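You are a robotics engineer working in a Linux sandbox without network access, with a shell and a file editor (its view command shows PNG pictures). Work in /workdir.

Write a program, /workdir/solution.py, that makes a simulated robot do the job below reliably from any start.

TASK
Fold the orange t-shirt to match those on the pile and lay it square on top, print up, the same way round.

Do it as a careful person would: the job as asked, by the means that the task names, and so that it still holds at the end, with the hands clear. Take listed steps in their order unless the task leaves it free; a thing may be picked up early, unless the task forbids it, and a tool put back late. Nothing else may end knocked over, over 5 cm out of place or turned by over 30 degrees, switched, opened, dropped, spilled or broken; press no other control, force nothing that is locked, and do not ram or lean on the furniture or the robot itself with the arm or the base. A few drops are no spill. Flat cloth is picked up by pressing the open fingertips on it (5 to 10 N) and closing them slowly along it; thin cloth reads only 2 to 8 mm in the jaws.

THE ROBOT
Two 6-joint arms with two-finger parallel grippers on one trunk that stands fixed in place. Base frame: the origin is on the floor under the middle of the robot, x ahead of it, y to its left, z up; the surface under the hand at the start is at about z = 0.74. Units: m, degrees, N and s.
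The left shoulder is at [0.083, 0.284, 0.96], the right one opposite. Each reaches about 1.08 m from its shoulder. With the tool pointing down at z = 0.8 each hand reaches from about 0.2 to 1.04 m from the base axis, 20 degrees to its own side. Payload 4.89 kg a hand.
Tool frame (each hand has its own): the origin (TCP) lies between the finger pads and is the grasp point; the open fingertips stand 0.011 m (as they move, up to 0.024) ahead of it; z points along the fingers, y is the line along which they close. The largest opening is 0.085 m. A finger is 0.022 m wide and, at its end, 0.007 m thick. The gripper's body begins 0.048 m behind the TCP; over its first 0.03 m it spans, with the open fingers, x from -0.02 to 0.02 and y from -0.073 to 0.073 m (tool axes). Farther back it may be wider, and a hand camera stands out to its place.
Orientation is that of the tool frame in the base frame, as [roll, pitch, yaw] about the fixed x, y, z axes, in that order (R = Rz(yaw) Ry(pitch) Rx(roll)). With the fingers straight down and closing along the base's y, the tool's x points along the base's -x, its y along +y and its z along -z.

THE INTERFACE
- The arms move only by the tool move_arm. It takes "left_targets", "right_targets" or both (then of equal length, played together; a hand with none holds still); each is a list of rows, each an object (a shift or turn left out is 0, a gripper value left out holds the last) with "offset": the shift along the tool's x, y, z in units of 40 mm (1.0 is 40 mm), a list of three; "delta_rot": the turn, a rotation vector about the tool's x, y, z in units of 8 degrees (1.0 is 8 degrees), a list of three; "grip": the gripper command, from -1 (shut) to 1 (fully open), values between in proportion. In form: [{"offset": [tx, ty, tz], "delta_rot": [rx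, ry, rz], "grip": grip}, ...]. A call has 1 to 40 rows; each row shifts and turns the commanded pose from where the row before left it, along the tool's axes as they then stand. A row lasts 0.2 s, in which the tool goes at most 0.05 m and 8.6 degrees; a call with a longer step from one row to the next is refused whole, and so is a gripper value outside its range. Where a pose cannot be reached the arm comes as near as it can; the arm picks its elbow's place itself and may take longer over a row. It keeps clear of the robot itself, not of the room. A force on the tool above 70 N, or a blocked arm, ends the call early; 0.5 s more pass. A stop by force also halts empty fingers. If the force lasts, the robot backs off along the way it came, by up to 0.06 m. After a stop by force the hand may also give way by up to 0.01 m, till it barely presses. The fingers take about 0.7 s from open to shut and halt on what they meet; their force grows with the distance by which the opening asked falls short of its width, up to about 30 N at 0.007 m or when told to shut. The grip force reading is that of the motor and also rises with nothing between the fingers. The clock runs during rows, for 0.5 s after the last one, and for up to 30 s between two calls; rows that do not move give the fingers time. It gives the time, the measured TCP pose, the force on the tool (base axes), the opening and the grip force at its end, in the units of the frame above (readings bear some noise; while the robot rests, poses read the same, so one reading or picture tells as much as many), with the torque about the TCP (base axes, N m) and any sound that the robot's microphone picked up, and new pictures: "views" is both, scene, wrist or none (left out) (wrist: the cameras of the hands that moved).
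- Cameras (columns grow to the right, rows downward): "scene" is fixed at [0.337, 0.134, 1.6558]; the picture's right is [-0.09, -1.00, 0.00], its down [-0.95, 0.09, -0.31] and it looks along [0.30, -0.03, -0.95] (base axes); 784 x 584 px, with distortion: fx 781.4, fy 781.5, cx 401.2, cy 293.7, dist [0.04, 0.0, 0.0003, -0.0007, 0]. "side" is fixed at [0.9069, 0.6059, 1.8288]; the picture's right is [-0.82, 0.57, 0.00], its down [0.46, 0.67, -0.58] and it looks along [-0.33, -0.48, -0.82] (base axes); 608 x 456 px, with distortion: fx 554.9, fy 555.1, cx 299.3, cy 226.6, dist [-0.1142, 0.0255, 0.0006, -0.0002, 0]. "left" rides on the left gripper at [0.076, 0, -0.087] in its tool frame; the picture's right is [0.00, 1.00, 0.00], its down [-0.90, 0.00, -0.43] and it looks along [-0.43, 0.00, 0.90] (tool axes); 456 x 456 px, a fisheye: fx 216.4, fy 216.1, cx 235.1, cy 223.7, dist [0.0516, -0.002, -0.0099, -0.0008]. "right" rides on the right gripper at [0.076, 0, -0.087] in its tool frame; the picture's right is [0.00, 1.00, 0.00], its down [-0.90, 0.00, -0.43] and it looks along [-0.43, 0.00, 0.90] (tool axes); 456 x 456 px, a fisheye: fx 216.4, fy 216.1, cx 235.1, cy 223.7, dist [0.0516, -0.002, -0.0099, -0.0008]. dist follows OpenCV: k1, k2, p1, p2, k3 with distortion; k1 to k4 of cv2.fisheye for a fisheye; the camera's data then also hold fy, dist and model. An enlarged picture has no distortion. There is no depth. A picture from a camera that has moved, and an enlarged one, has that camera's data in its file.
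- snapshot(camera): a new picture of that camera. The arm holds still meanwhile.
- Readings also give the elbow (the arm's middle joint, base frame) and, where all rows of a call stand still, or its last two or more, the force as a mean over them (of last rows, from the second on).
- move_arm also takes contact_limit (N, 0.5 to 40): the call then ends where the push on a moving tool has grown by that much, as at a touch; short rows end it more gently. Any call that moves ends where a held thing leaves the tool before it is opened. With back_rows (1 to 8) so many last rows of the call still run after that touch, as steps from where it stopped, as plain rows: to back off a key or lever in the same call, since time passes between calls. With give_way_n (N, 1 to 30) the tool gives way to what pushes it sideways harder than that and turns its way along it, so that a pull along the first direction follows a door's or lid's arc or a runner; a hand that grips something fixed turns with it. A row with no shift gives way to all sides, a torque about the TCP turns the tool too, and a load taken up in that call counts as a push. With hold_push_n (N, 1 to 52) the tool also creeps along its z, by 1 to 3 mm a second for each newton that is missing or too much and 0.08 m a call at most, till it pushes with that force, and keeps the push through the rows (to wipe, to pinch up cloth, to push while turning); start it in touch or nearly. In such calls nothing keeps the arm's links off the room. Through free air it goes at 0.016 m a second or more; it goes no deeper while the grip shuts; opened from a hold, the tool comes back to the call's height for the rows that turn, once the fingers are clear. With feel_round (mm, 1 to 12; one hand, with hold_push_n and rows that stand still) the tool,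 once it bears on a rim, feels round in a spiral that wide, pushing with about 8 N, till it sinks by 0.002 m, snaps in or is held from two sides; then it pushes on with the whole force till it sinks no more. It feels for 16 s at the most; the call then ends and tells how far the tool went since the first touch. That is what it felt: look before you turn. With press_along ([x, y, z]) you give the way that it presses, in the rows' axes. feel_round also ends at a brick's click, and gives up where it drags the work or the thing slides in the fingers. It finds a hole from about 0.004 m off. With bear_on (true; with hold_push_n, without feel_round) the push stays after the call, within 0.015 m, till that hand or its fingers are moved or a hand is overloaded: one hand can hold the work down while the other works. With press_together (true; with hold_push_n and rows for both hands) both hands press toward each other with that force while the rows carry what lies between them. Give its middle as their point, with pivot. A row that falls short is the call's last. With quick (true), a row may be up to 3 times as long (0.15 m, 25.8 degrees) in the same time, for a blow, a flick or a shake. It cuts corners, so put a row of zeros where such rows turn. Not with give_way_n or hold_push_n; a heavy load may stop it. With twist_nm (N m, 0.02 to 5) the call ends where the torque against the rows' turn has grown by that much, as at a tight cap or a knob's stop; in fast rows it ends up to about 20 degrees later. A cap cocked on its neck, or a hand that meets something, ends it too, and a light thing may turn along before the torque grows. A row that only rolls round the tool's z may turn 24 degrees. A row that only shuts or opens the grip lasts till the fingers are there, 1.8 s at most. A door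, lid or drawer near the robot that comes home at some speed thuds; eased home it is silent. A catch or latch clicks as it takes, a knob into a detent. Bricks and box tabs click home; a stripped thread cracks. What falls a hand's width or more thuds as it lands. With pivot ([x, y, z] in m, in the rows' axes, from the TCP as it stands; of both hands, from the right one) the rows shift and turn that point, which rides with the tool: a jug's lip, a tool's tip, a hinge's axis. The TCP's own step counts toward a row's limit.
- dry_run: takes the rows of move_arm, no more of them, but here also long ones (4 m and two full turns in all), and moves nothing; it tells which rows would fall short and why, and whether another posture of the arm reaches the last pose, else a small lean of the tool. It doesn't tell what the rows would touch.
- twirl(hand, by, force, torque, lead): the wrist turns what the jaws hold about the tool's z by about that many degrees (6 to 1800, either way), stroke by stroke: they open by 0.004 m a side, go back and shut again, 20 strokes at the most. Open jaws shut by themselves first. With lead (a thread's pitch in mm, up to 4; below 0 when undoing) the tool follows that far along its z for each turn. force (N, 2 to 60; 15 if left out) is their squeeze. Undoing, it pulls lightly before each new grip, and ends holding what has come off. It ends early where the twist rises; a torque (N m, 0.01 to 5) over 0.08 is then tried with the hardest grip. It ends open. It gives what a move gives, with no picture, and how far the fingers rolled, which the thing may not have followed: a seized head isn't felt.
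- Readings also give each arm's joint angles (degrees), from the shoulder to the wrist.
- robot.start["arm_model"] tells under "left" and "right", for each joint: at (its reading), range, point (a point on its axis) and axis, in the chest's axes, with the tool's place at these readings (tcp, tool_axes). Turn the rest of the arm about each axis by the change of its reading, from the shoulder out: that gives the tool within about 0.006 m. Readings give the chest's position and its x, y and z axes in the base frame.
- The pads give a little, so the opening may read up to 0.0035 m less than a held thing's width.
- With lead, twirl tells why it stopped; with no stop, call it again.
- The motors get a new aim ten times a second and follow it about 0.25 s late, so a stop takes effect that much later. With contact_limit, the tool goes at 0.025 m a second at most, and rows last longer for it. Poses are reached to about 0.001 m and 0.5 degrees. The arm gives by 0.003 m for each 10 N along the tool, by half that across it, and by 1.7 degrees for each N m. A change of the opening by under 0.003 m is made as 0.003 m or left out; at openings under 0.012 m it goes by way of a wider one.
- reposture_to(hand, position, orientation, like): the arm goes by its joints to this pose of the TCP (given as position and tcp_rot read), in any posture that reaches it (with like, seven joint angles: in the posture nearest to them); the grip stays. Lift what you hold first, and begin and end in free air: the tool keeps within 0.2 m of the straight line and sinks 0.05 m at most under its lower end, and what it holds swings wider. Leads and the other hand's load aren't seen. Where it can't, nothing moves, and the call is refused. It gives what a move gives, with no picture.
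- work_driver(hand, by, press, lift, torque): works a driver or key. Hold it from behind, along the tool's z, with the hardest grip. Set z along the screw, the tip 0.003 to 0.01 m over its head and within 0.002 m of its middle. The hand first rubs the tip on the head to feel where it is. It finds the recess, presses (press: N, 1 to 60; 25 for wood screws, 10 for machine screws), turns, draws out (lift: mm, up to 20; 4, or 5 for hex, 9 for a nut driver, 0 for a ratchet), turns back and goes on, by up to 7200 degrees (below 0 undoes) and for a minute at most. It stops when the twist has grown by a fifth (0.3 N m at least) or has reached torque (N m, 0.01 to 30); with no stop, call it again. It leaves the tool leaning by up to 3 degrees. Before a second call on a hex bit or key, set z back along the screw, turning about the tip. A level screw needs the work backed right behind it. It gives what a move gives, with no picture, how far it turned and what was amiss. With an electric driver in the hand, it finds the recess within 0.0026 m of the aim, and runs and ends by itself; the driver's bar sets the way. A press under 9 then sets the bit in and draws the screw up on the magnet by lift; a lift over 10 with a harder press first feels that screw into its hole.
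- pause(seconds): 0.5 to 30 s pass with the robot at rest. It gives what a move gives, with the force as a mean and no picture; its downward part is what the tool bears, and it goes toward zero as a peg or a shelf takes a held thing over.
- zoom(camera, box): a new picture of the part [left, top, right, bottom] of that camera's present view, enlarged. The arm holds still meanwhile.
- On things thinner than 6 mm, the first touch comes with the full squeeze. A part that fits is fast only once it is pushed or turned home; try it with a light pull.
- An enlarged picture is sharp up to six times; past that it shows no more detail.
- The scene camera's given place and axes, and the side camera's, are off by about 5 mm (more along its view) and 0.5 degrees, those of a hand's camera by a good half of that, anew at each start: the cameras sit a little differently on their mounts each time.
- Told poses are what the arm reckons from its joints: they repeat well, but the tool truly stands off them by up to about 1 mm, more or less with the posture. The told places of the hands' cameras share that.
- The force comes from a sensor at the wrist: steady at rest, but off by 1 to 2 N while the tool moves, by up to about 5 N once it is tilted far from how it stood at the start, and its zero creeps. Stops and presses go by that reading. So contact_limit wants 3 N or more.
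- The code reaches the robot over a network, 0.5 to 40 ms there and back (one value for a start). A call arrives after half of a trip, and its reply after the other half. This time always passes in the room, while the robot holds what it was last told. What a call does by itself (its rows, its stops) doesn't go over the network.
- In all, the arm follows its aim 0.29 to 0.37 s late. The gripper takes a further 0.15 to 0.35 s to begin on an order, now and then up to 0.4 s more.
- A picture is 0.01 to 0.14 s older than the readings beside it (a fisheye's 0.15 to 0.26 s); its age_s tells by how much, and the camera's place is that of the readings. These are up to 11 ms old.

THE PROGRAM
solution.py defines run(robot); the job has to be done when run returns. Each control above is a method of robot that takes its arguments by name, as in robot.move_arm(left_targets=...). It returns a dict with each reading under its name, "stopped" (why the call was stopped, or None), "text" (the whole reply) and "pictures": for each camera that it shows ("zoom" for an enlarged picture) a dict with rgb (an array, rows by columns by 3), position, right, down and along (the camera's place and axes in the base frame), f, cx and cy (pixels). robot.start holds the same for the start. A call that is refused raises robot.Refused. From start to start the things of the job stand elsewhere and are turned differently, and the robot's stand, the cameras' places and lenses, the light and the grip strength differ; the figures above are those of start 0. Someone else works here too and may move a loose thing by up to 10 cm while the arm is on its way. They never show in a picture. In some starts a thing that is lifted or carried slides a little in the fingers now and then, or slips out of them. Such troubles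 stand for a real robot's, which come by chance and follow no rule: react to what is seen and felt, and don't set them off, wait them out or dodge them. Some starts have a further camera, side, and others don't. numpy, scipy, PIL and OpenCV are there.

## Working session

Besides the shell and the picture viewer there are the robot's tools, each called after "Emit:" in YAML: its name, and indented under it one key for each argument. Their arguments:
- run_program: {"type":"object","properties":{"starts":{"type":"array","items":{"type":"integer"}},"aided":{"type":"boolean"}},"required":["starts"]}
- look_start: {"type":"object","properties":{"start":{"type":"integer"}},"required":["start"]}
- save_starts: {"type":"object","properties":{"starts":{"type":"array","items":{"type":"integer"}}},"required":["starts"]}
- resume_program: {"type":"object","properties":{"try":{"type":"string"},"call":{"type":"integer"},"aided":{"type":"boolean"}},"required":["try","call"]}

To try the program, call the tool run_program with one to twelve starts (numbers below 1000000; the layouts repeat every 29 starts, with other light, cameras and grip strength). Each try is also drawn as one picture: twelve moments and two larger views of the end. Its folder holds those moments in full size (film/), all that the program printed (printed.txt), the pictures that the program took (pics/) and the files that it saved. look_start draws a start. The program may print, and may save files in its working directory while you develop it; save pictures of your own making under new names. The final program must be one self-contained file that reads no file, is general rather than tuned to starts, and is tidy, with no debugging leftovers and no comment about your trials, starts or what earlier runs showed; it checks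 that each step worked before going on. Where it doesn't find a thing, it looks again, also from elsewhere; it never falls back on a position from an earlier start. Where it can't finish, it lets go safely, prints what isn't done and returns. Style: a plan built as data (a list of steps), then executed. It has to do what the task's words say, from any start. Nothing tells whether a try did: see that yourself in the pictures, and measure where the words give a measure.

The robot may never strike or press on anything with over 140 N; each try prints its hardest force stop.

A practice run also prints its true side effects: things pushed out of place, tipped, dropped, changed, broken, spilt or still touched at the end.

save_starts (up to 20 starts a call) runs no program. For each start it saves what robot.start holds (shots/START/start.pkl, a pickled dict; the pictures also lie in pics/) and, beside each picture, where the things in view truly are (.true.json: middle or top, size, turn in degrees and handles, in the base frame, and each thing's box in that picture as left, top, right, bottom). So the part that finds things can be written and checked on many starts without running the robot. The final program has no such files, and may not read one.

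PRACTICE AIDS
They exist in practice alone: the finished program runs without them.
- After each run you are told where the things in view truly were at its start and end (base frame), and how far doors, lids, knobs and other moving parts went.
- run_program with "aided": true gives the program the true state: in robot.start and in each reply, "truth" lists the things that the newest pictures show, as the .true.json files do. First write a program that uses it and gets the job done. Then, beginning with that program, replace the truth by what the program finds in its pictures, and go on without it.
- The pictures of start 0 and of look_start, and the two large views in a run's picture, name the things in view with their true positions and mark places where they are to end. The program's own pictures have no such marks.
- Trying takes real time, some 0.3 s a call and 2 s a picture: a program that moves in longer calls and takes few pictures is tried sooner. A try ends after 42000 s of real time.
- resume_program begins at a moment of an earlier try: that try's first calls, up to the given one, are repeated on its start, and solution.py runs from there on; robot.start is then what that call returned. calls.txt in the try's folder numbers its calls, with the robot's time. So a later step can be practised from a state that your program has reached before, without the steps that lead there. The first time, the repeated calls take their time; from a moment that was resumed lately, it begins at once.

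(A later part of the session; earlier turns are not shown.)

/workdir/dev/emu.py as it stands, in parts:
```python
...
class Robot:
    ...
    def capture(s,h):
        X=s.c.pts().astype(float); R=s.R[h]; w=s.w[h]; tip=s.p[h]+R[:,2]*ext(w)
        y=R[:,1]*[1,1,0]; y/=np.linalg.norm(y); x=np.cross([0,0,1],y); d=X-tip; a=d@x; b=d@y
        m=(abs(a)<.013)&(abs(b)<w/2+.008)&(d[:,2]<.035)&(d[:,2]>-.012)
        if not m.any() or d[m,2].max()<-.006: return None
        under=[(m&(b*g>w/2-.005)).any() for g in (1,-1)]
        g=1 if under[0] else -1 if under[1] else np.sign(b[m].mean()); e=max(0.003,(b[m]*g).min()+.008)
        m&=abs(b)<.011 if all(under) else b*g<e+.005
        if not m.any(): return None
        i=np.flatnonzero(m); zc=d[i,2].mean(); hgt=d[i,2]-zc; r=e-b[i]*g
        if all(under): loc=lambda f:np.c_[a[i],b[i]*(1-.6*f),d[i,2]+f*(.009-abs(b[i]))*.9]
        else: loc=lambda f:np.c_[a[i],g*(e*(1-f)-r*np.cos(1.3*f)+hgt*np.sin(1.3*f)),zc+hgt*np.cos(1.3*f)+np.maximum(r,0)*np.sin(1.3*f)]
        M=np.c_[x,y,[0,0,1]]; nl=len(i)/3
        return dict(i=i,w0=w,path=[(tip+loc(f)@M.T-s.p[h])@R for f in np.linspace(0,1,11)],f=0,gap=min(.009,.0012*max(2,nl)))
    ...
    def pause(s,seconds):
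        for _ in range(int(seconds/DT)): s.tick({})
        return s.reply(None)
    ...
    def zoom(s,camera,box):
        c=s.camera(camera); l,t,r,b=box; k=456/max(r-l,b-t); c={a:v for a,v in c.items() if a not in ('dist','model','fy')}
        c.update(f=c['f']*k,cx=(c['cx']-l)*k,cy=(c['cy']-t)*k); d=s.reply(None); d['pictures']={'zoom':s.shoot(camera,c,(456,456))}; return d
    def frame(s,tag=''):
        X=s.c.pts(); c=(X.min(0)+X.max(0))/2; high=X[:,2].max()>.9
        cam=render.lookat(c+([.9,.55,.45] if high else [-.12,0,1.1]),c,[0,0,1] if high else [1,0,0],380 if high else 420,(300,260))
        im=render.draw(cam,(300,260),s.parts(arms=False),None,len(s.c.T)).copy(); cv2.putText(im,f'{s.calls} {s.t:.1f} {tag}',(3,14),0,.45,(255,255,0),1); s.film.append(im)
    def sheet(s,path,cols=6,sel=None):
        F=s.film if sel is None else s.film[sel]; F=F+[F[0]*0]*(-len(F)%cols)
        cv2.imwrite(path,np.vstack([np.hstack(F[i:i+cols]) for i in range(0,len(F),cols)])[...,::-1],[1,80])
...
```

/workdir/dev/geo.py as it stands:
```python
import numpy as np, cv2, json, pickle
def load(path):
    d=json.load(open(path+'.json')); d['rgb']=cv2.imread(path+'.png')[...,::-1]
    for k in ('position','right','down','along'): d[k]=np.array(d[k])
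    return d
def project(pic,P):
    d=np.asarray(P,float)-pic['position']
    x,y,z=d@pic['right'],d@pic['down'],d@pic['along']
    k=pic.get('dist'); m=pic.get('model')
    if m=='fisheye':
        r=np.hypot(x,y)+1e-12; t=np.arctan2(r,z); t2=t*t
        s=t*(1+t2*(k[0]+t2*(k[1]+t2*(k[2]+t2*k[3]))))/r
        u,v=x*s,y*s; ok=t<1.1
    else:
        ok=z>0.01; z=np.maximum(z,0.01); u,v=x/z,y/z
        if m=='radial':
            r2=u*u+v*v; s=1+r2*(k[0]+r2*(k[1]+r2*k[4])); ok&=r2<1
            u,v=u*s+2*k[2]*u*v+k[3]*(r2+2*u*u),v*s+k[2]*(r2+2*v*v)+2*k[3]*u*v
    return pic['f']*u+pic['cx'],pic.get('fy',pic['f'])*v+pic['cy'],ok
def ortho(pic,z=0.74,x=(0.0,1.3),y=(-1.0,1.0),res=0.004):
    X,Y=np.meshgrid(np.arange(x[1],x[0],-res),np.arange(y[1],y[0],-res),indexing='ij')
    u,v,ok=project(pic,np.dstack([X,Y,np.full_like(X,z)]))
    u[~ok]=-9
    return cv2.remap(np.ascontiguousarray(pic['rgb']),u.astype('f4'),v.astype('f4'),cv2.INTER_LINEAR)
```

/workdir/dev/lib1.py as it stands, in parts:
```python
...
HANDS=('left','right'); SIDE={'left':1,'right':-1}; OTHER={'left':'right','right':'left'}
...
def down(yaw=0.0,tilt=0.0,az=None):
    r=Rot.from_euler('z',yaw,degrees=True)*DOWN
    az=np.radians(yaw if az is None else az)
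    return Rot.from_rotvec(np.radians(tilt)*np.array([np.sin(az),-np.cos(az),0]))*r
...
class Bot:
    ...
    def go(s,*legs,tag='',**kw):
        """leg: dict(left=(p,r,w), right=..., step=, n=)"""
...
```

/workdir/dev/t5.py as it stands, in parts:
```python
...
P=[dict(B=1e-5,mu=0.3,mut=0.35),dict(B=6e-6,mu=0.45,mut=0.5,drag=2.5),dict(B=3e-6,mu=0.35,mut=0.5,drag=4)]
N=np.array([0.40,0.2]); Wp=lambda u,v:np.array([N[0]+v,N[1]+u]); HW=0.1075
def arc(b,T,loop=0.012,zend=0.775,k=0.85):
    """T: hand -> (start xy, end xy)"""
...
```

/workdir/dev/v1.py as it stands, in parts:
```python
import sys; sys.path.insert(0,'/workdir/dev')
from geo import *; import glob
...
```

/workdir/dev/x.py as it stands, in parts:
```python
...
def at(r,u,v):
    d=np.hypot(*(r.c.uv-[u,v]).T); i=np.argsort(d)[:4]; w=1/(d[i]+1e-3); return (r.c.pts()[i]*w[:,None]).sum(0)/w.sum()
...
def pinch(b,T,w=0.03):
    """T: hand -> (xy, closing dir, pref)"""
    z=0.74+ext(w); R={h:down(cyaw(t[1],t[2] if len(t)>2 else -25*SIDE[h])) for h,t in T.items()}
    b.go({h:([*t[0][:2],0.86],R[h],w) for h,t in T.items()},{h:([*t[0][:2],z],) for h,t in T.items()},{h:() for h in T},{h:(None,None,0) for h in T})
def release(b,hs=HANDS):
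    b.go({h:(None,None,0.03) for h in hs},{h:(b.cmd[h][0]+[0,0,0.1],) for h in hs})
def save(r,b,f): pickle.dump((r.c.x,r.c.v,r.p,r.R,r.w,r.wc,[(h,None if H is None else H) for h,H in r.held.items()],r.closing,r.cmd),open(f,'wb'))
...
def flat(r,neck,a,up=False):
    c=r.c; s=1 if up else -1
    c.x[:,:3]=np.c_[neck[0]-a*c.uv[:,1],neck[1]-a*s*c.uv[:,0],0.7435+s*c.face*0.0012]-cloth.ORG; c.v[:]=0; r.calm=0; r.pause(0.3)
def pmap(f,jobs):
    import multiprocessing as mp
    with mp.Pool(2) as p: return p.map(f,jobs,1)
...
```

View /workdir/view/a.jpg

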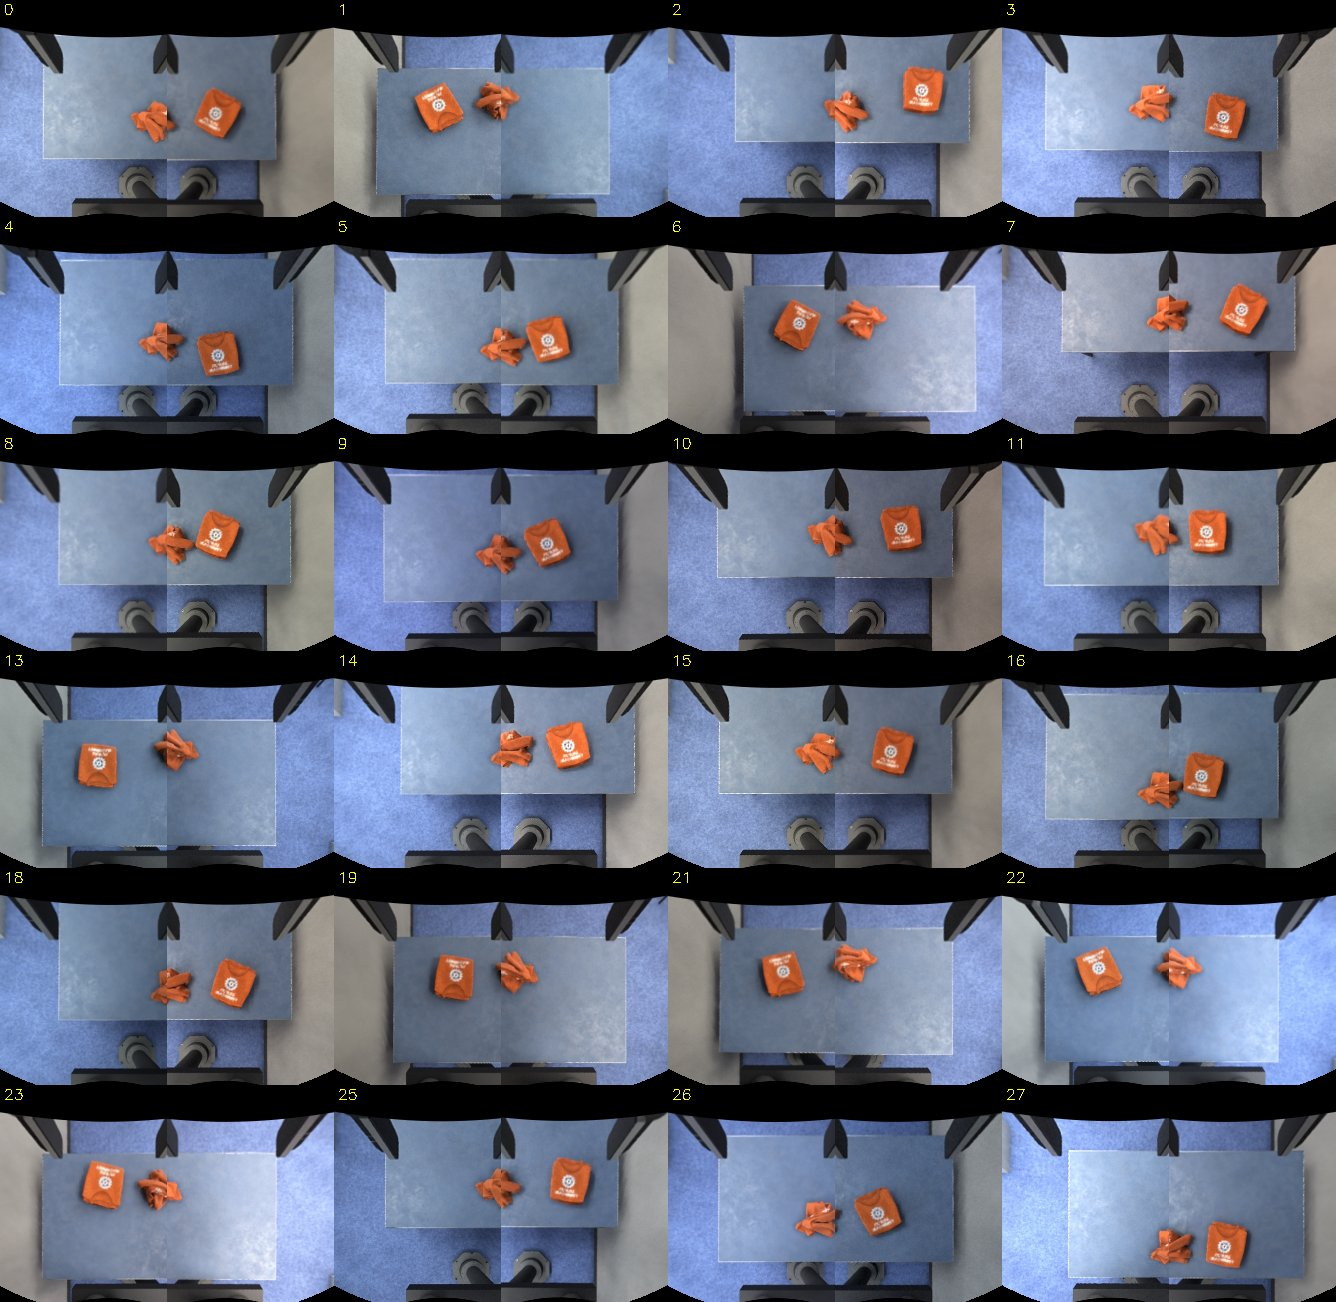

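```bash
cd /workdir; cat dev/e3.py; ls runs/005_start0/pics | grep png | tr '\n' ' '; cat runs/005_start0/calls.txt | cut -c1-100 | head -50
```

```text
KEYS=__KEYS__
ZT=0.74
def close_yaw(d,pref=0):
    a=np.degrees(np.arctan2(d[1],d[0]))-90
    return (a-pref+90)%180-90+pref
def pinch(b,h,k,d,mode,tag='pinch',pref=None):
    w,depth,how=mode
    r=down(close_yaw(d,-25*SIDE[h] if pref is None else pref)); z=ZT+ext(w)-depth
    P=lambda zz:[k[0],k[1],zz]
    up=max(0.86,min(b.cmd[h][0][2],0.9))
    if how=='plain':
        b.go({h:(P(up),r,w)},{h:(P(z+0.012),)},{h:(P(z),)},{h:()},tag=tag+' down')
        b.go({h:(None,None,0)},tag=tag+' shut')
    elif how=='chain':
        b.go({h:(P(up),r,w)},{h:(P(z+0.012),)},{h:(P(z),)},{h:()},{h:(None,None,0)},{h:(P(z+0.04),)},tag=tag+' chain')
    elif how=='two':
        b.go({h:(P(up),r,w)},{h:(P(z+0.012),)},{h:(P(z),)},{h:()},{h:(None,None,0.013)},tag=tag+' half')
        b.go({h:(P(ZT+0.0247),None,0)},{h:(None,None,0)},tag=tag+' shut')
def look(b,h,c,z=1.25):
    b.go({h:([c[0]+0.05,c[1],z],down(0),0.085)},views='both',tag='look')
    b.zoom(h,[85,0,385,300]); b.snap('side')
def run(robot):
    b=Bot(robot); v=KEYS[str(round(float(robot.start['pictures']['scene']['position'][0]),4))]
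    log('variant',v)
    c=np.array(b.tee()['centre']); pc=np.array(b.truth['folded orange t-shirt']['centre'])
    A='right' if pc[1]>0 else 'left'; B=OTHER[A]; s=SIDE[A]
    xc=v['xc']; mode=v['mode']; yc=pc[1]+s*0.5
    k3=b.corners()[3]; e1=unit((k3-c)[:2]); e2=np.array([-e1[1],e1[0]])
    if v.get('up'):
        b.go({A:([0.5,s*0.45,1.15],down(0,115))},views='wrist'); b.go({A:([0.5,s*0.45,1.1],down(0,0))})
    k=c[:2]+e1*v['first'][0]+e2*v['first'][1]; d=unit(c[:2]-k)
    b.go({B:([0.5,-s*0.35,1.1],down(0))})
    pinch(b,A,k,d,mode)
    H,F=A,B
    for cyc in range(v['cycles']):
        sh=SIDE[H]; y0=yc-sh*0.13
        top=[xc,y0,1.40]
        b.go({H:(b.cmd[H][0]+[0,0,0.12],)},{H:(top,down(0,50,-sh*25))},{H:()},views='both',tag='lift')
        b.snap('side')
        if v.get('shake'):
            t=np.array(top)
            b.go(*[{H:(t+[0,0,dz],),'n':1} for dz in (-0.1,0,-0.1,0,0,0)],quick=True,views='scene',tag='shake')
        C=b.corners(); i=int(np.argmin(C[:,2])); D=np.linalg.norm(C[i]-b.pos(H)); log('lowest',i,'D',D)
        b.go({H:([xc,y0,ZT+D],)},{H:([xc,y0+sh*0.36,ZT+D-0.33],down(0,20,-sh*25)),F:([xc+0.05,y0-sh*0.1,1.08],down(0),mode[0])},views='both',tag='trail')
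        b.snap('side')
        C=b.corners(); d=unit((b.pos(H)-C[i])[:2])
        pinch(b,F,C[i][:2]+d*0.012,d,mode)
        if cyc<v['cycles']-1:
            b.go({H:(b.cmd[H][0]+[0,sh*0.05,-0.08],),F:(b.cmd[F][0]+[0,0,0.1],)},{H:(None,None,0.05)},{H:([0.5,yc+sh*0.4,1.1],down(0))},tag='handover')
            H,F=F,H
    held={h:int(np.argmin(np.linalg.norm(b.corners()-b.pos(h),axis=1))) for h in HANDS}; log('held',held)
    W=D-0.025
    def both(x,z,W,tilt=0,y=yc): return {h:([x,y+SIDE[h]*W/2,z],down(v['yaw']*SIDE[h],tilt,-SIDE[h]*15 if tilt else 0)) for h in HANDS}
    b.go({F:(b.cmd[F][0]+[0,0,0.1],)},both(xc+0.15,1.17,W,20),{A:()},views='both',tag='diag')
    b.snap('side')
    b.go(both(xc+0.15,1.02,W,20),both(xc-0.15,0.80,W),views='both',tag='laid')
    want=v['want']
    keep=[h for h in HANDS if (held[h]<2)==(want=='hem')]
    keep=keep[0] if keep else B
    free=OTHER[keep]; j=held[keep]^1
    b.go({free:(b.cmd[free][0]-[0,0,0.02],None,0.05)},{free:(None,None,0.05)},{free:(b.cmd[free][0]+[0,0,0.1],)},tag='drop')
    look(b,free,[xc,yc+SIDE[free]*0.05])
    C=b.corners(); cen=np.array(b.tee()['centre']); d=unit((cen-C[j])[:2]); W0=np.linalg.norm(C[j]-C[held[keep]]); log('W0',W0)
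    pinch(b,free,C[j][:2]+d*0.014,d,mode)
    W0=max(W0-0.02,0.25)
    b.go({h:(b.cmd[h][0]+[0,0,0.1],) for h in HANDS},both(xc+0.17,1.30,W0,35),views='both',tag='hang')
    b.go(both(xc+0.17,1.30,W0+0.22,35),contact_limit=3,views='both',tag='stretch')
    b.snap('side')
    W=np.linalg.norm(b.pos('left')-b.pos('right'))-0.008; C=b.corners(); L=1.30-min(C[:,2].min(),b.tee()['neck'][2]); log('W',W,'L',L)
    if v.get('fling'):
        b.go({**both(xc-0.05,1.30,W,35)},{**both(xc+0.17,1.22,W,35),'n':2},{**both(xc+0.17,1.10,W,35),'n':1},{**both(xc-0.05,0.90,W,20),'n':3,'turn':20},{**both(xc-0.25,0.80,W),'n':4},quick=True,views='both',tag='fling')
    else:
        b.go(both(xc+0.22,ZT+L,W,35),both(xc-0.10,ZT+0.16,W,15),both(xc-0.27,0.78,W),views='both',tag='flat')
    b.go({h:(None,None,0.04) for h in HANDS},{h:(b.cmd[h][0]+[0,0,0.1],) for h in HANDS},{B:([0.45,-s*0.45,1.1],)},tag='release')
    look(b,A,[xc,yc],1.3)
    b.go({A:([0.45,s*0.6,1.2],)},views='scene'); b.snap('side')
000_left.png 000_right.png 000_scene.png 000_side.png 001_left.png 008_left.png 008_scene.png 009_side.png 010_left.png 010_right.png 010_scene.png 011_side.png 015_left.png 015_right.png 015_scene.png 016_side.png 017_left.png 017_right.png 017_scene.png 019_left.png 019_scene.png 020_zoom.png 021_side.png 025_left.png 025_right.png 025_scene.png 026_left.png 026_right.png 026_scene.png 027_side.png 028_left.png 028_right.png 028_scene.png 031_left.png 031_scene.png 032_zoom.png 033_side.png 034_scene.png 035_side.png 1 3.4 s move_arm
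2 6.7 s move_arm
3 8.4 s move_arm
4 11.8 s move_arm
5 13.3 s move_arm
6 17.2 s move_arm
7 17.3 s snapshot
8 20.8 s move_arm
9 20.8 s snapshot
10 23.6 s move_arm
11 29.3 s move_arm
12 32.4 s move_arm
13 32.5 s snapshot
14 35.6 s move_arm
15 37.4 s move_arm
16 40.1 s move_arm
17 40.2 s zoom
18 40.2 s snapshot
19 44.5 s move_arm
20 50.2 s move_arm
21 54.3 s move_arm
22 55.4 s move_arm
23 55.5 s snapshot
24 59.7 s move_arm
25 65.5 s move_arm
26 69.0 s move_arm
27 69.1 s zoom
28 69.1 s snapshot
29 72.2 s move_arm
30 72.3 s snapshot
```

```bash
cd /workdir; cat > dev/v2.py <<'E'
import sys; sys.path.insert(0,'/workdir/dev')
from geo import *; import glob
R=sorted(glob.glob('/workdir/runs/005_start*'),key=lambda s:int(s.split('start')[1]))
ims=[]
for r in R:
    Z=sorted(glob.glob(r+'/pics/*zoom.png'))
    for z in Z[:2]:
        p=load(z[:-4]); c=p['position']; o=ortho(p,0.745,(c[0]-.33,c[0]+.33),(c[1]-.36,c[1]+.36),0.0033).copy(); cv2.putText(o,r.split('start')[1]+' '+z[-12:-9],(3,14),0,.5,(255,255,0),1); ims.append(o[:200,:218])
ims+=[ims[0]*0]*(-len(ims)%6)
cv2.imwrite('/workdir/view/a.jpg',np.vstack([np.hstack(ims[i:i+6]) for i in range(0,len(ims),6)])[...,::-1],[1,88])
E
python3 dev/v2.py; grep -h variant runs/005_*/log.txt | cut -c1-200; ls -d runs/005_*
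```

```text
variant {'xc': 0.68, 'mode': (0.04, 0.001, 'plain'), 'first': [0.1339, 0.0], 'cycles': 1, 'want': 'hem', 'yaw': 0, 'up': 1}
variant {'xc': 0.58, 'mode': (0.03, 0.001, 'two'), 'first': [0.1339, 0.0], 'cycles': 1, 'want': 'sleeve', 'yaw': 0}
variant {'xc': 0.62, 'mode': (0.03, 0.001, 'chain'), 'first': [0.1339, 0.0], 'cycles': 1, 'want': 'hem', 'yaw': 0, 'fling': 1}
variant {'xc': 0.58, 'mode': (0.03, -0.001, 'chain'), 'first': [0.1339, 0.0], 'cycles': 1, 'want': 'hem', 'yaw': 0}
variant {'xc': 0.6, 'mode': (0.03, 0.0, 'chain'), 'first': [-0.0298, 0.1111], 'cycles': 2, 'want': 'hem', 'yaw': 0}
variant {'xc': 0.6, 'mode': (0.03, 0.0, 'chain'), 'first': [0.0306, -0.1015], 'cycles': 2, 'want': 'hem', 'yaw': 0, 'shake': 1}
variant {'xc': 0.58, 'mode': (0.03, 0.0, 'chain'), 'first': [-0.1135, -0.0058], 'cycles': 2, 'want': 'hem', 'yaw': 0}
variant {'xc': 0.58, 'mode': (0.02, 0.0, 'chain'), 'first': [-0.0298, 0.1111], 'cycles': 2, 'want': 'hem', 'yaw': 0, 'shake': 1}
variant {'xc': 0.63, 'mode': (0.035, 0.001, 'two'), 'first': [0.1339, 0.0], 'cycles': 1, 'want': 'hem', 'yaw': 0, 'shake': 1, 'fling': 1}
variant {'xc': 0.62, 'mode': (0.04, 0.0, 'chain'), 'first': [0.1339, 0.0], 'cycles': 1, 'want': 'sleeve', 'yaw': 0, 'shake': 1, 'fling': 1}
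variant {'xc': 0.58, 'mode': (0.022, 0.0, 'plain'), 'first': [0.1339, 0.0], 'cycles': 1, 'want': 'sleeve', 'yaw': 0}
variant {'xc': 0.62, 'mode': (0.03, 0.0, 'plain'), 'first': [0.1339, 0.0], 'cycles': 1, 'want': 'hem', 'yaw': 0, 'shake': 1}
runs/005_start0
runs/005_start1
runs/005_start12
runs/005_start13
runs/005_start17
runs/005_start20
runs/005_start21
runs/005_start22
runs/005_start24
runs/005_start26
runs/005_start27
runs/005_start4
```

View /workdir/view/a.jpg

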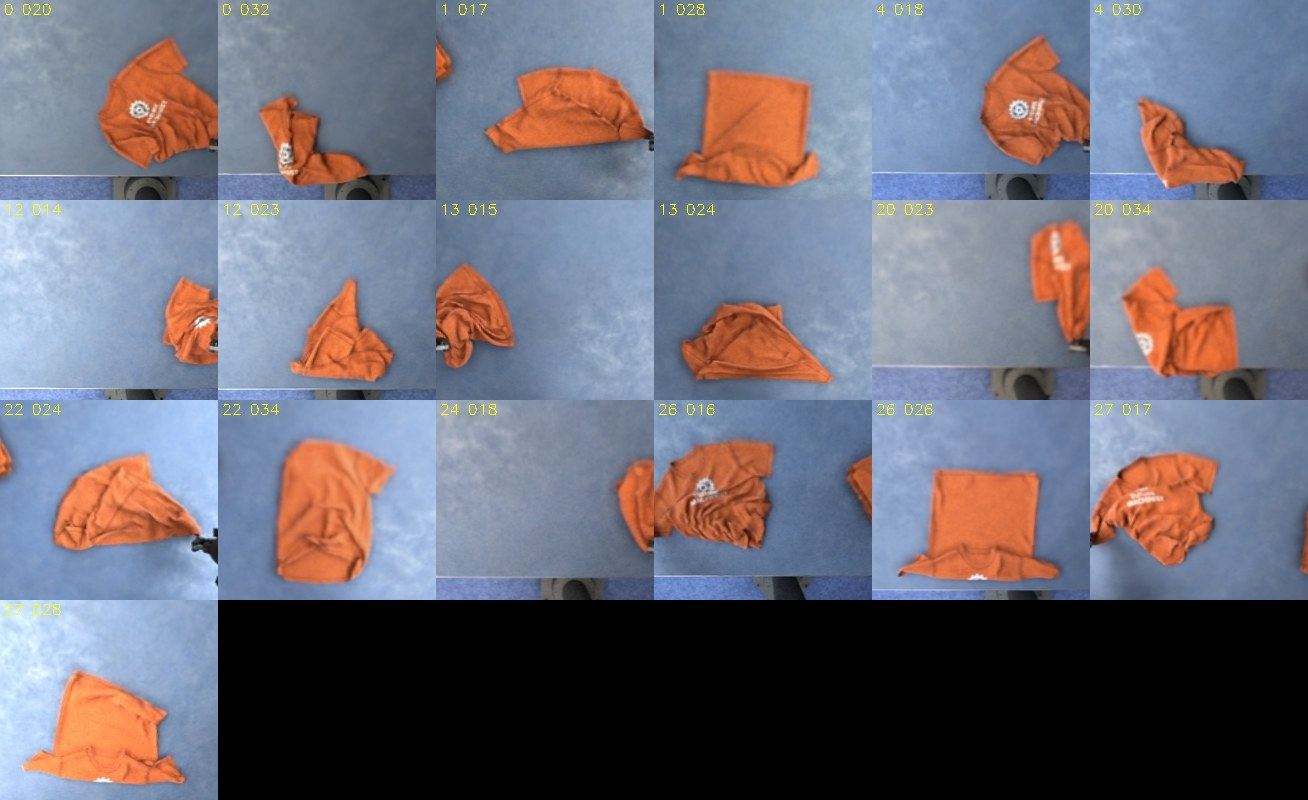

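```bash
cd /workdir/dev; cat > t6.py <<'E'
from t5 import *
def prep(k):
    r=emu.Robot(26,aided=True,params=P[k]); b=Bot(r); r.warn=lambda *a:0; flat(r,N,-1); out=[]
    S=(0.228,0.158); H=(0.154,0.455); loop=0.002
    mv=lambda s,p:(Wp(s*p[0],p[1]),Wp(s*(2*HW-p[0]-loop),p[1]))
    for s in (1,-1):
        T={'right':mv(s,S),'left':mv(s,H)}
        pinch(b,{h:(t[0],(0,1),0) for h,t in T.items()}); arc(b,T); release(b)
    T={h:(Wp(SIDE[h]*0.075,0.456),Wp(SIDE[h]*0.075,0.02)) for h in HANDS}
    pinch(b,{h:(t[0],(1,0),-90*SIDE[h]) for h,t in T.items()}); arc(b,T,zend=0.785); release(b); save(r,b,f'/tmp/e/pack{k}.pkl')
def job(a):
    mode,k=a
    r=emu.Robot(26,aided=True,params=P[k]); b=Bot(r); r.warn=lambda *a:0; load(r,b,f'/tmp/e/pack{k}.pkl'); X=r.c.pts(); r.frame(f'{np.ptp(X,axis=0)*1e3//1}'); out=[r.film[-1]]
    p=r.pl[-1]; c=np.array(p['centre'][:2]); a=np.radians(p['yaw']+90); e=np.array([np.cos(a),np.sin(a)]); f=np.array([-e[1],e[0]])
    U={'left':0.075,'right':-0.075} if mode!='one' else {'right':0}; hs=list(U)
    T={h:(X[abs(X[:,1]-N[1]-u)<.01,0].min()+0.014,N[1]+u) for h,u in U.items()}
    pinch(b,{h:(T[h],(1,0),-90*SIDE[h]) for h in hs})
    both=lambda s,z,t=0:{h:([*(c+e*s+f*U[h]),z],down(np.degrees(a)-90*SIDE[h],t,np.degrees(a))) for h in hs}
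    b.go({h:([T[h][0]+.06,T[h][1],.92],) for h in hs},{h:([T[h][0]+.2,T[h][1],1.03],) for h in hs},both(-0.13,1.08),{hs[0]:()}); out.append(r.film[-1])
    if mode=='drag':
        b.go(both(-0.3,1.0),both(-0.15,0.88),both(-0.08,0.845)); release(b); out.append(r.film[-1]); X=r.c.pts()[:,:2]-c
        s=(X@e)[abs(X@f)<.01].max()-.014; hs=['right']; U={'right':0}
        z=.802+.0236; b.go({'left':([.5,.3,1.1],),'right':([*(c+e*s),.9],None,.03)},both(s,z),{'right':()},{'right':(None,None,0)})
        b.go(both(s+.02,.88),both(.03,.88),both(.105,.845))
    else:
        b.go(both(-0.13,1.045),both(-0.03,0.96),both(0.05,0.90),both(0.105,0.845)); out.append(r.film[-1])
    release(b,hs)
    X=r.c.pts()[:,:2]-c; r.frame(f'{np.r_[(X@e).min(),(X@e).max(),(X@f).min(),(X@f).max()]*1e3//1} z{r.c.x[:,2].max()*1e3-62:.0f}'); out.append(r.film[-1])
    return out
if __name__=='__main__':
    pmap(prep,[0,1]); sheet(pmap(job,[(m,k) for m in ('two','one','drag') for k in (0,1)]))
E
time python3 t6.py
```

```text
real	1m54.905s
user	3m38.124s
sys	0m0.622s
```

View /workdir/view/a.jpg

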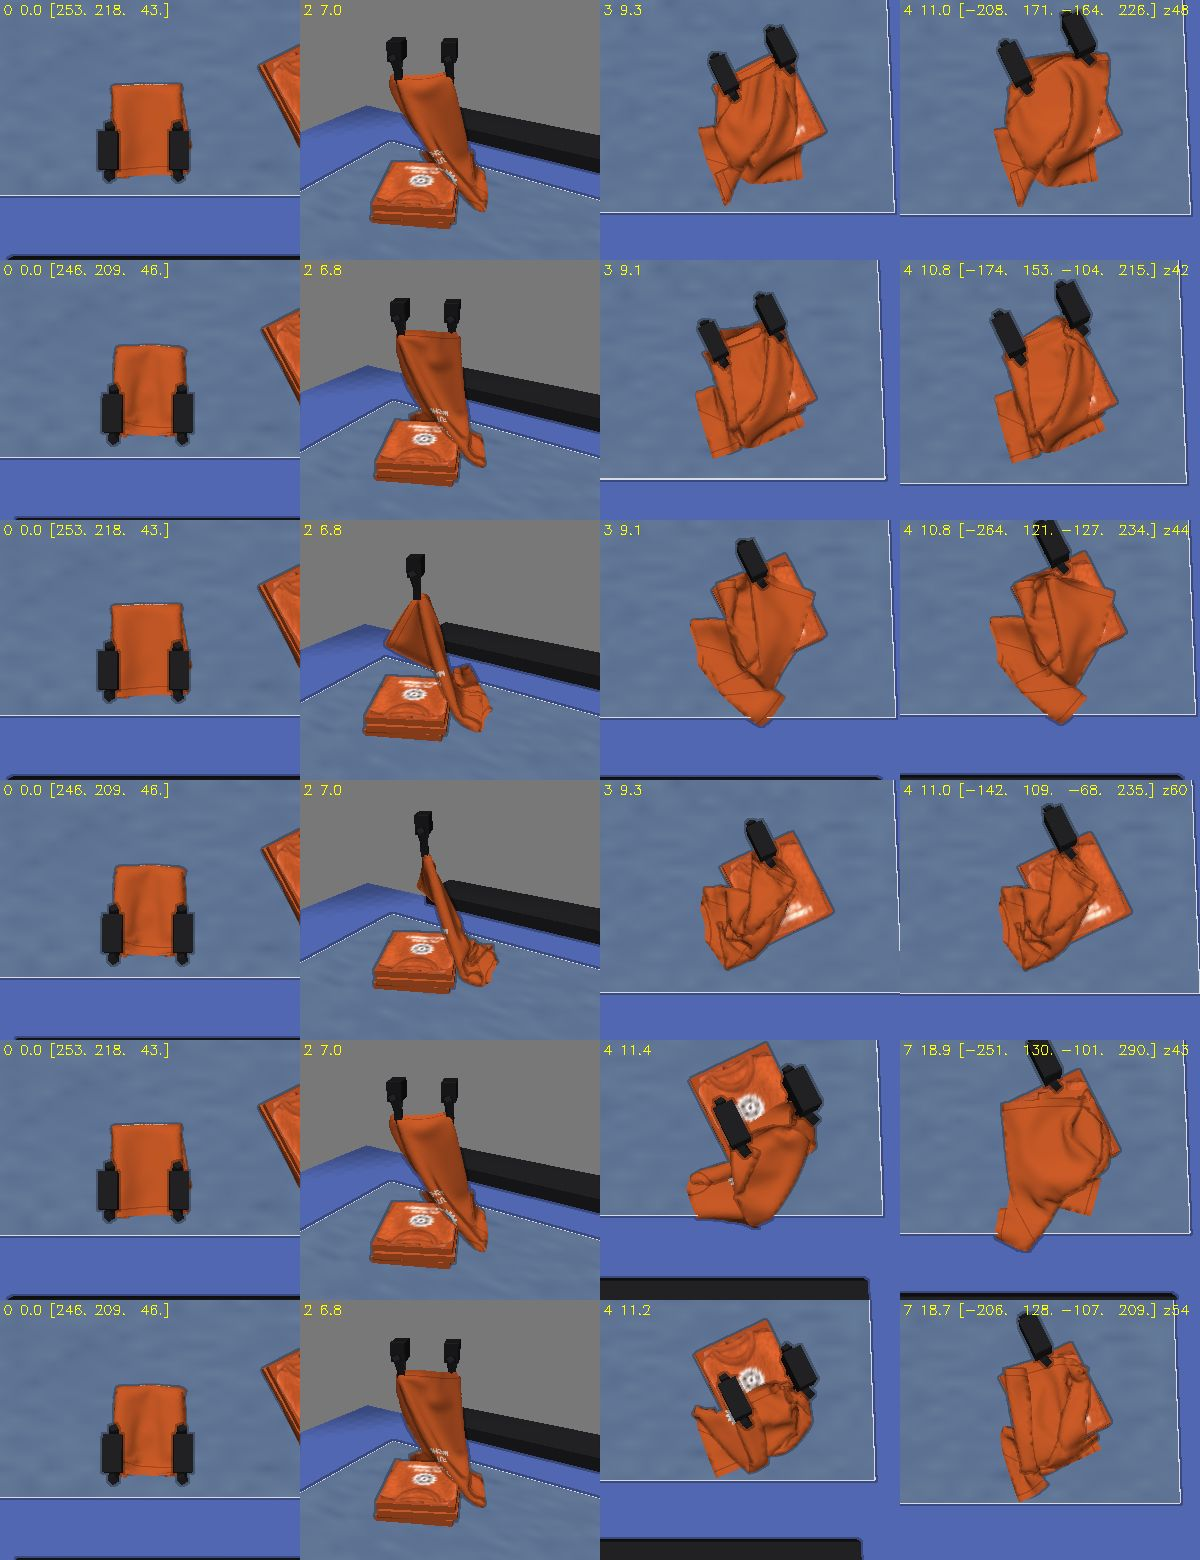

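```bash
cd /workdir/dev; sed -i 's/Wp(SIDE\[h\]\*0.075,0.02))/Wp(SIDE[h]*0.075,0.04))/; s/min()+0.014,N\[1\]+u)/min()+0.022,N[1]+u)/; s/    pinch(b,{h:(T\[h\],(1,0),-90\*SIDE\[h\]) for h in hs})/    pinch(b,{h:(T[h],(1,0),-90*SIDE[h]) for h in hs},0.06); print(mode,k,[np.round(np.unique(r.c.uv[r.held[h]["i"],1]\/\/.1),1) for h in hs])/' t6.py
python3 - <<'E'
import re
s=open('emu.py').read()
s=s.replace("m&=abs(b)<.011 if all(under) else b*g<e+.005","m&=abs(b)<max(.011,.35*w) if all(under) else b*g<e+max(.005,(w/2-e)*.7)")
s=s.replace("r=e-b[i]*g\n","e=max(e,(b[i]*g).max()-.003) if not all(under) else e; r=e-b[i]*g\n")
s=s.replace("d[i,2]+f*(.009-abs(b[i]))*.9]","d[i,2]+f*(abs(b[i]).max()-.002-abs(b[i]))*.9]").replace("b[i]*(1-.6*f)","b[i]*(1-.75*f)")
open('emu.py','w').write(s)
E
time python3 t6.py
```

```text
two 0 [array([4.]), array([0., 4.])]
one 0 [array([0., 4.])]
drag 0 [array([4.]), array([0., 4.])]
two 1 [array([0., 4.]), array([0., 4.])]
one 1 [array([0., 4.])]
drag 1 [array([0., 4.]), array([0., 4.])]
real	2m1.321s
user	3m46.047s
sys	0m0.672s
```

View /workdir/view/a.jpg

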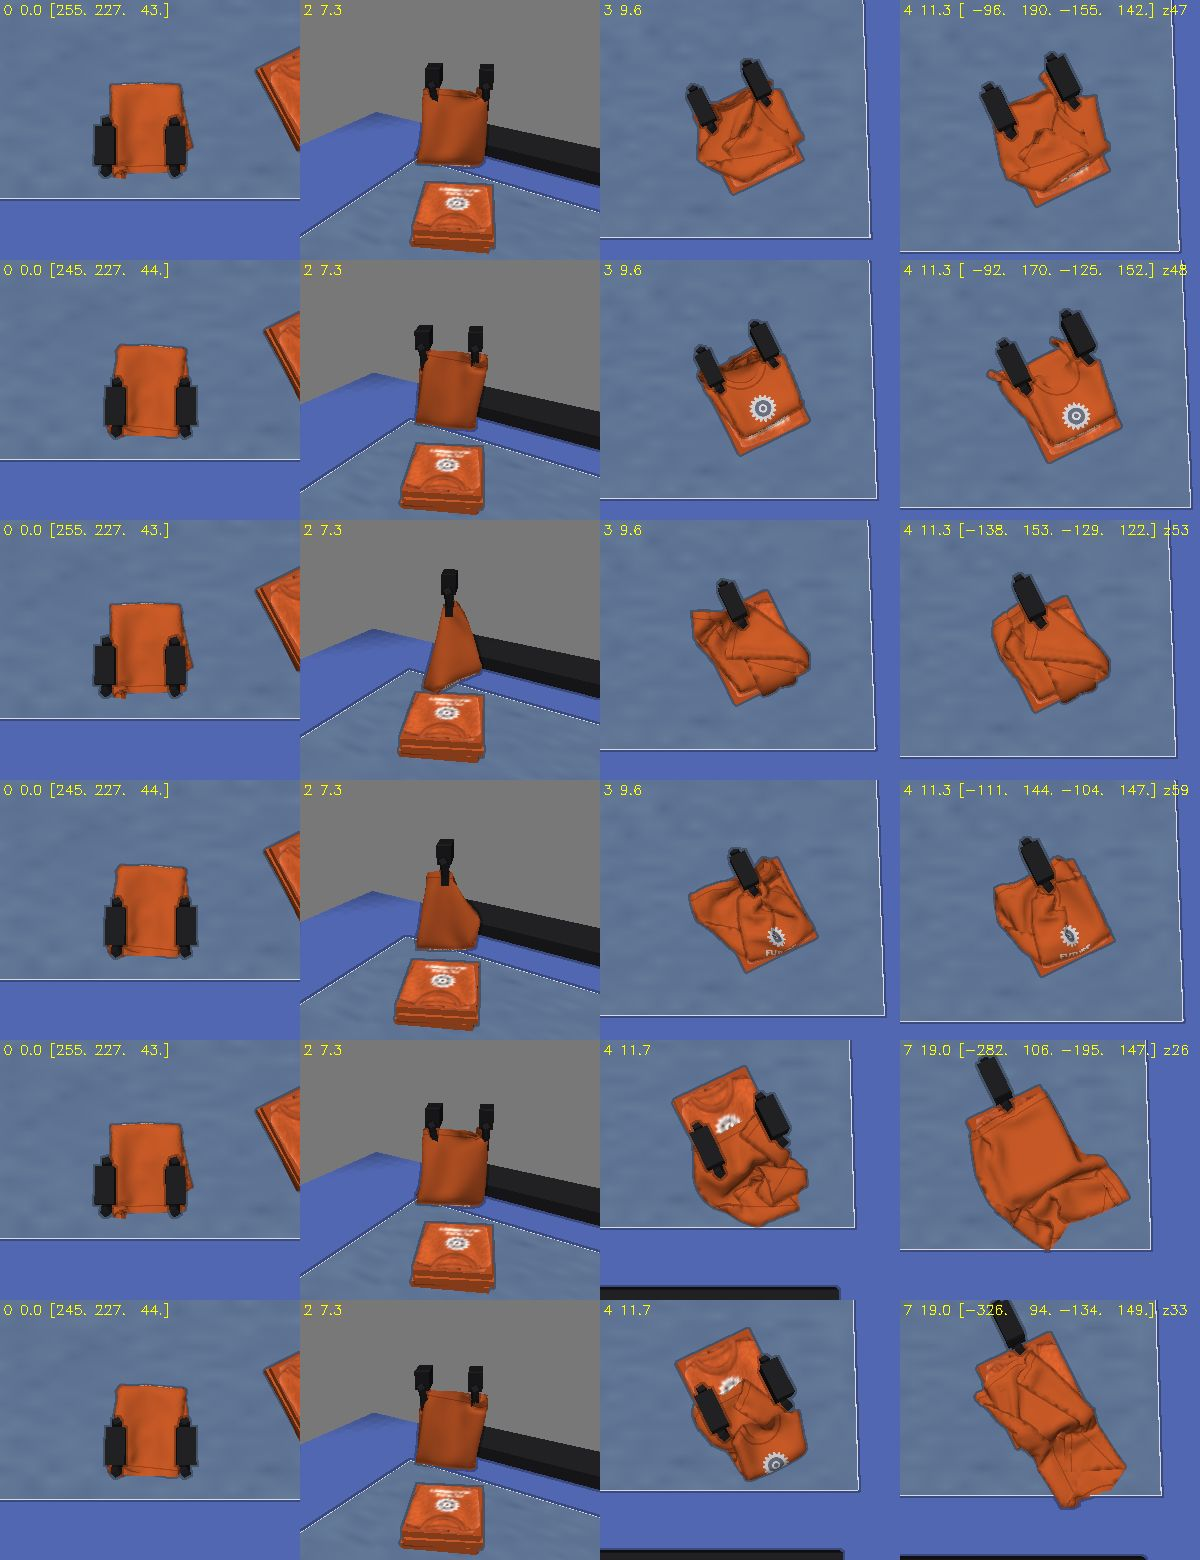

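```bash
cd /workdir/dev; cat > t7.py <<'E'
from t5 import *
P=[dict(B=1e-5,mu=0.3,mut=0.35),dict(B=4e-6,mu=0.45,mut=0.5,drag=2.5)]
def prof(r):
    X=r.c.pts(); o=[]
    for v in (.06,.15,.25,.35,.44):
        m=abs(X[:,0]-N[0]-v)<.02; y=X[m,1]-N[1]; o.append(f'{y.min()*1e3:.0f}/{y.max()*1e3:.0f}')
    return ' '.join(o)
def job(a):
    mode,k=a
    r=emu.Robot(26,aided=True,params=P[k]); b=Bot(r); r.warn=lambda *a:0; flat(r,N,-1); out=[]
    H=(0.154,0.455); loop=0.004
    pts={'S':(0.228,0.158),'L':(0.200,0.195),'H':H,'M':(0.156,0.26)}
    def mv(s,p): return at(r,s*p[0],p[1])[:2],Wp(s*(2*HW-p[0]-loop),p[1])
    for g in mode.split():
        if g[0]=='=':
            s=int(g[1:]); T={'right':mv(s,pts['S']),'left':mv(s,H)}
        else: T={h:mv(SIDE[h],pts[g]) for h in HANDS}
        pinch(b,{h:(t[0],(0,1),0) for h,t in T.items()}); arc(b,T); release(b); r.pause(.3); p=dict(r.p); r.p={h:p[h]+[0,SIDE[h],0] for h in p}; r.frame(f'{mode} {k} z{r.c.x[:,2].max()*1e3:.0f}'); r.p=p; out.append(r.film[-1])
    print(mode,k,prof(r),'length',(r.c.pts()[:,0].min()-N[0]).round(3),(r.c.pts()[:,0].max()-N[0]).round(3))
    return out
if __name__=='__main__': sheet(pmap(job,[(m,k) for m in ('=1 =-1','S H','H S','L H','H L') for k in (0,1)]),cols=4)
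E
time python3 t7.py
```

```text
=1 =-1 0 -79/130 -71/119 -62/101 -53/85 -44/70 length 0.03 0.498
H S 0 -89/88 -128/122 -100/101 -79/78 -60/51 length 0.057 0.521
L H 0 18/29 -127/93 -91/138 2/175 105/207 length 0.078 0.454
H L 0 -78/99 -92/97 -78/83 -67/68 -57/44 length 0.049 0.511multiprocessing.pool.RemoteTraceback: 
"""
Traceback (most recent call last):
  File "/workdir/dev/t7.py", line 19, in job
    print(mode,k,prof(r),'length',(r.c.pts()[:,0].min()-N[0]).round(3),(r.c.pts()[:,0].max()-N[0]).round(3))
                 ~~~~^^^
  File "/workdir/dev/t7.py", line 6, in prof
    m=abs(X[:,0]-N[0]-v)<.02; y=X[m,1]-N[1]; o.append(f'{y.min()*1e3:.0f}/{y.max()*1e3:.0f}')
                                                         ~~~~~^^
ValueError: zero-size array to reduction operation minimum which has no identity
"""

The above exception was the direct cause of the following exception:

Traceback (most recent call last):
  File "/workdir/dev/t7.py", line 21, in <module>
    if __name__=='__main__': sheet(pmap(job,[(m,k) for m in ('=1 =-1','S H','H S','L H','H L') for k in (0,1)]),cols=4)
                                   ~~~~^^^^^^^^^^^^^^^^^^^^^^^^^^^^^^^^^^^^^^^^^^^^^^^^^^^^^^^^^^^^^^^^^^^^^^^^
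  File "/workdir/dev/x.py", line 28, in pmap
    with mp.Pool(2) as p: return p.map(f,jobs,1)
                                 ~~~~~^^^^^^^^^^
ValueError: zero-size array to reduction operation minimum which has no identity

real	2m2.601s
user	3m43.786s
sys	0m0.650s
```

View /workdir/view/a.jpg

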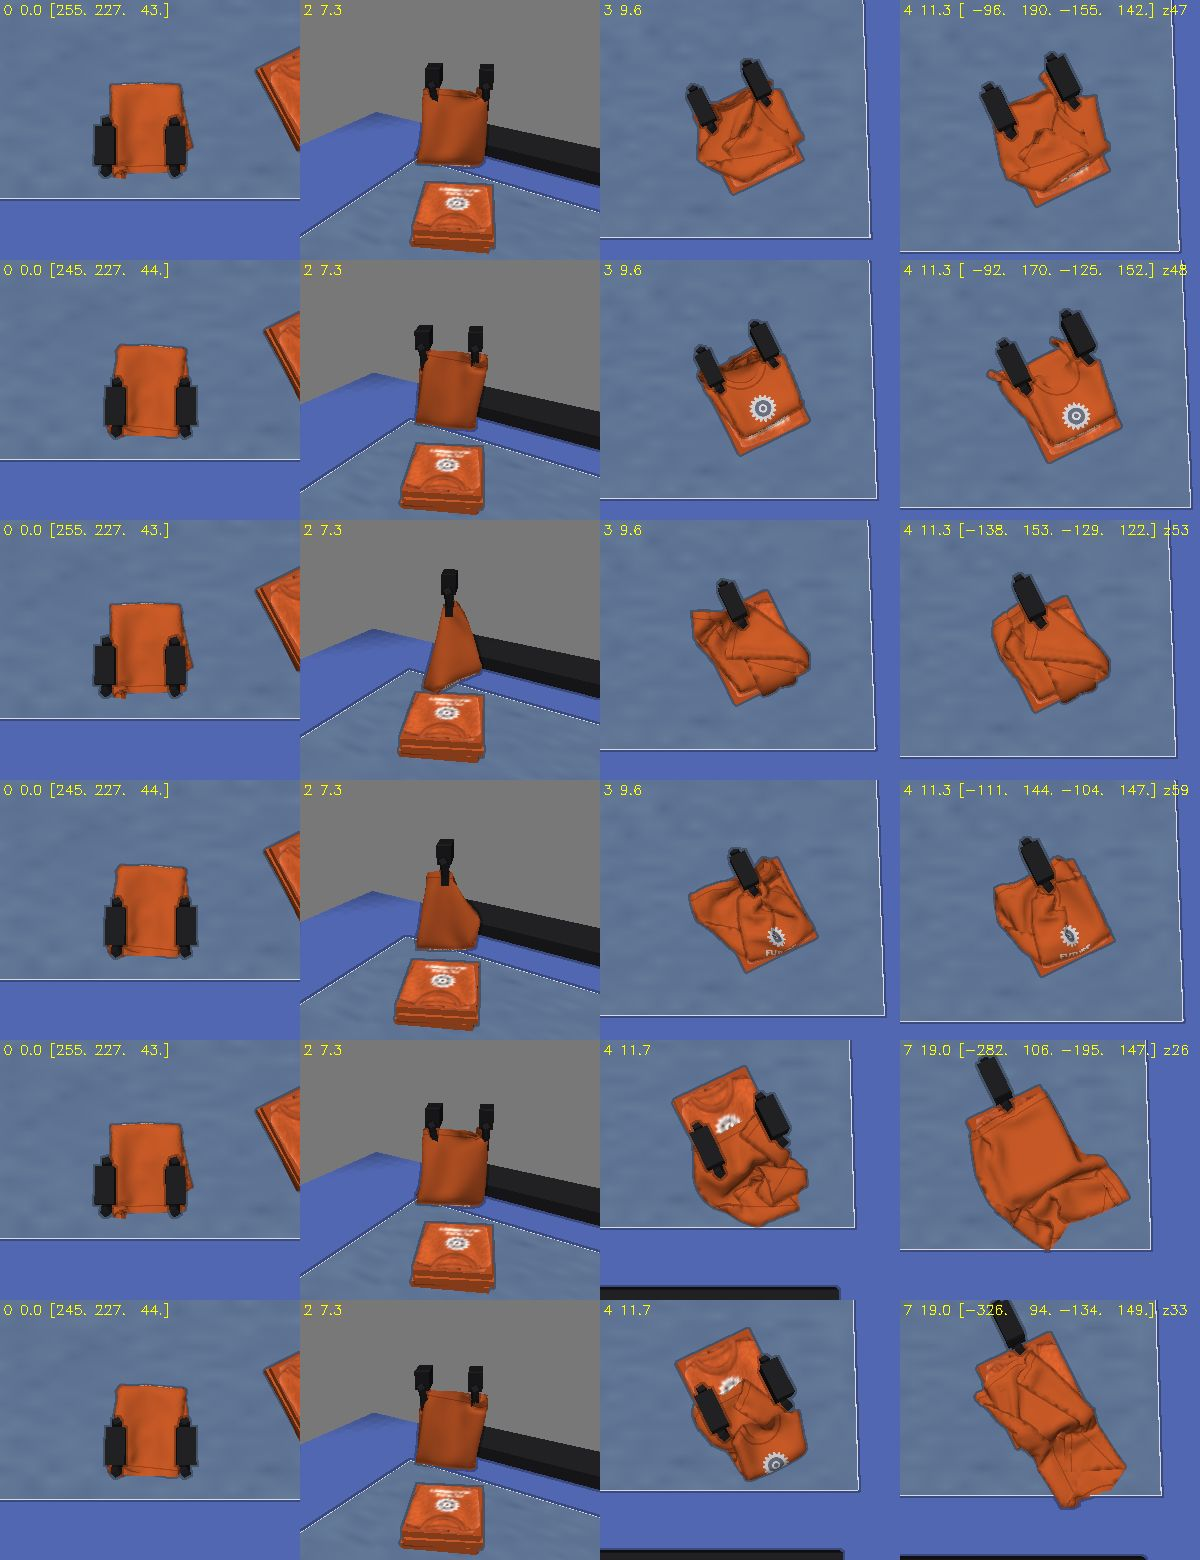

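```bash
cd /workdir/dev; sed -i 's/m=abs(X\[:,0\]-N\[0\]-v)<.02/m=abs(X[:,0]-X[:,0].min()-v*np.ptp(X[:,0])\/.468)<.02/' t7.py; time python3 t7.py
```

```text
=1 =-1 0 -77/128 -68/115 -58/98 -49/82 -42/68 length 0.03 0.498
S H 0 -115/149 -108/141 -100/102 -87/65 -53/39 length 0.088 0.507
H S 0 -134/129 -111/111 -86/88 -67/61 -41/31 length 0.057 0.521
L H 0 -91/71 -134/111 -62/152 4/185 89/215 length 0.078 0.454
H L 0 -95/103 -85/89 -72/79 -65/57 -44/30 length 0.049 0.511
=1 =-1 1 -83/106 -78/75 -67/54 -70/49 -80/46 length 0.028 0.487
S H 1 -114/111 -113/101 -104/83 -90/53 -83/7 length 0.073 0.487
H S 1 -116/114 -89/100 -64/82 -57/55 -38/48 length 0.046 0.497
L H 1 -62/116 -67/104 -64/86 -47/70 -18/38 length 0.079 0.521
H L 1 -101/110 -76/85 -70/65 -61/58 -34/48 length 0.045 0.494
real	2m2.576s
user	3m42.719s
sys	0m0.641s
```

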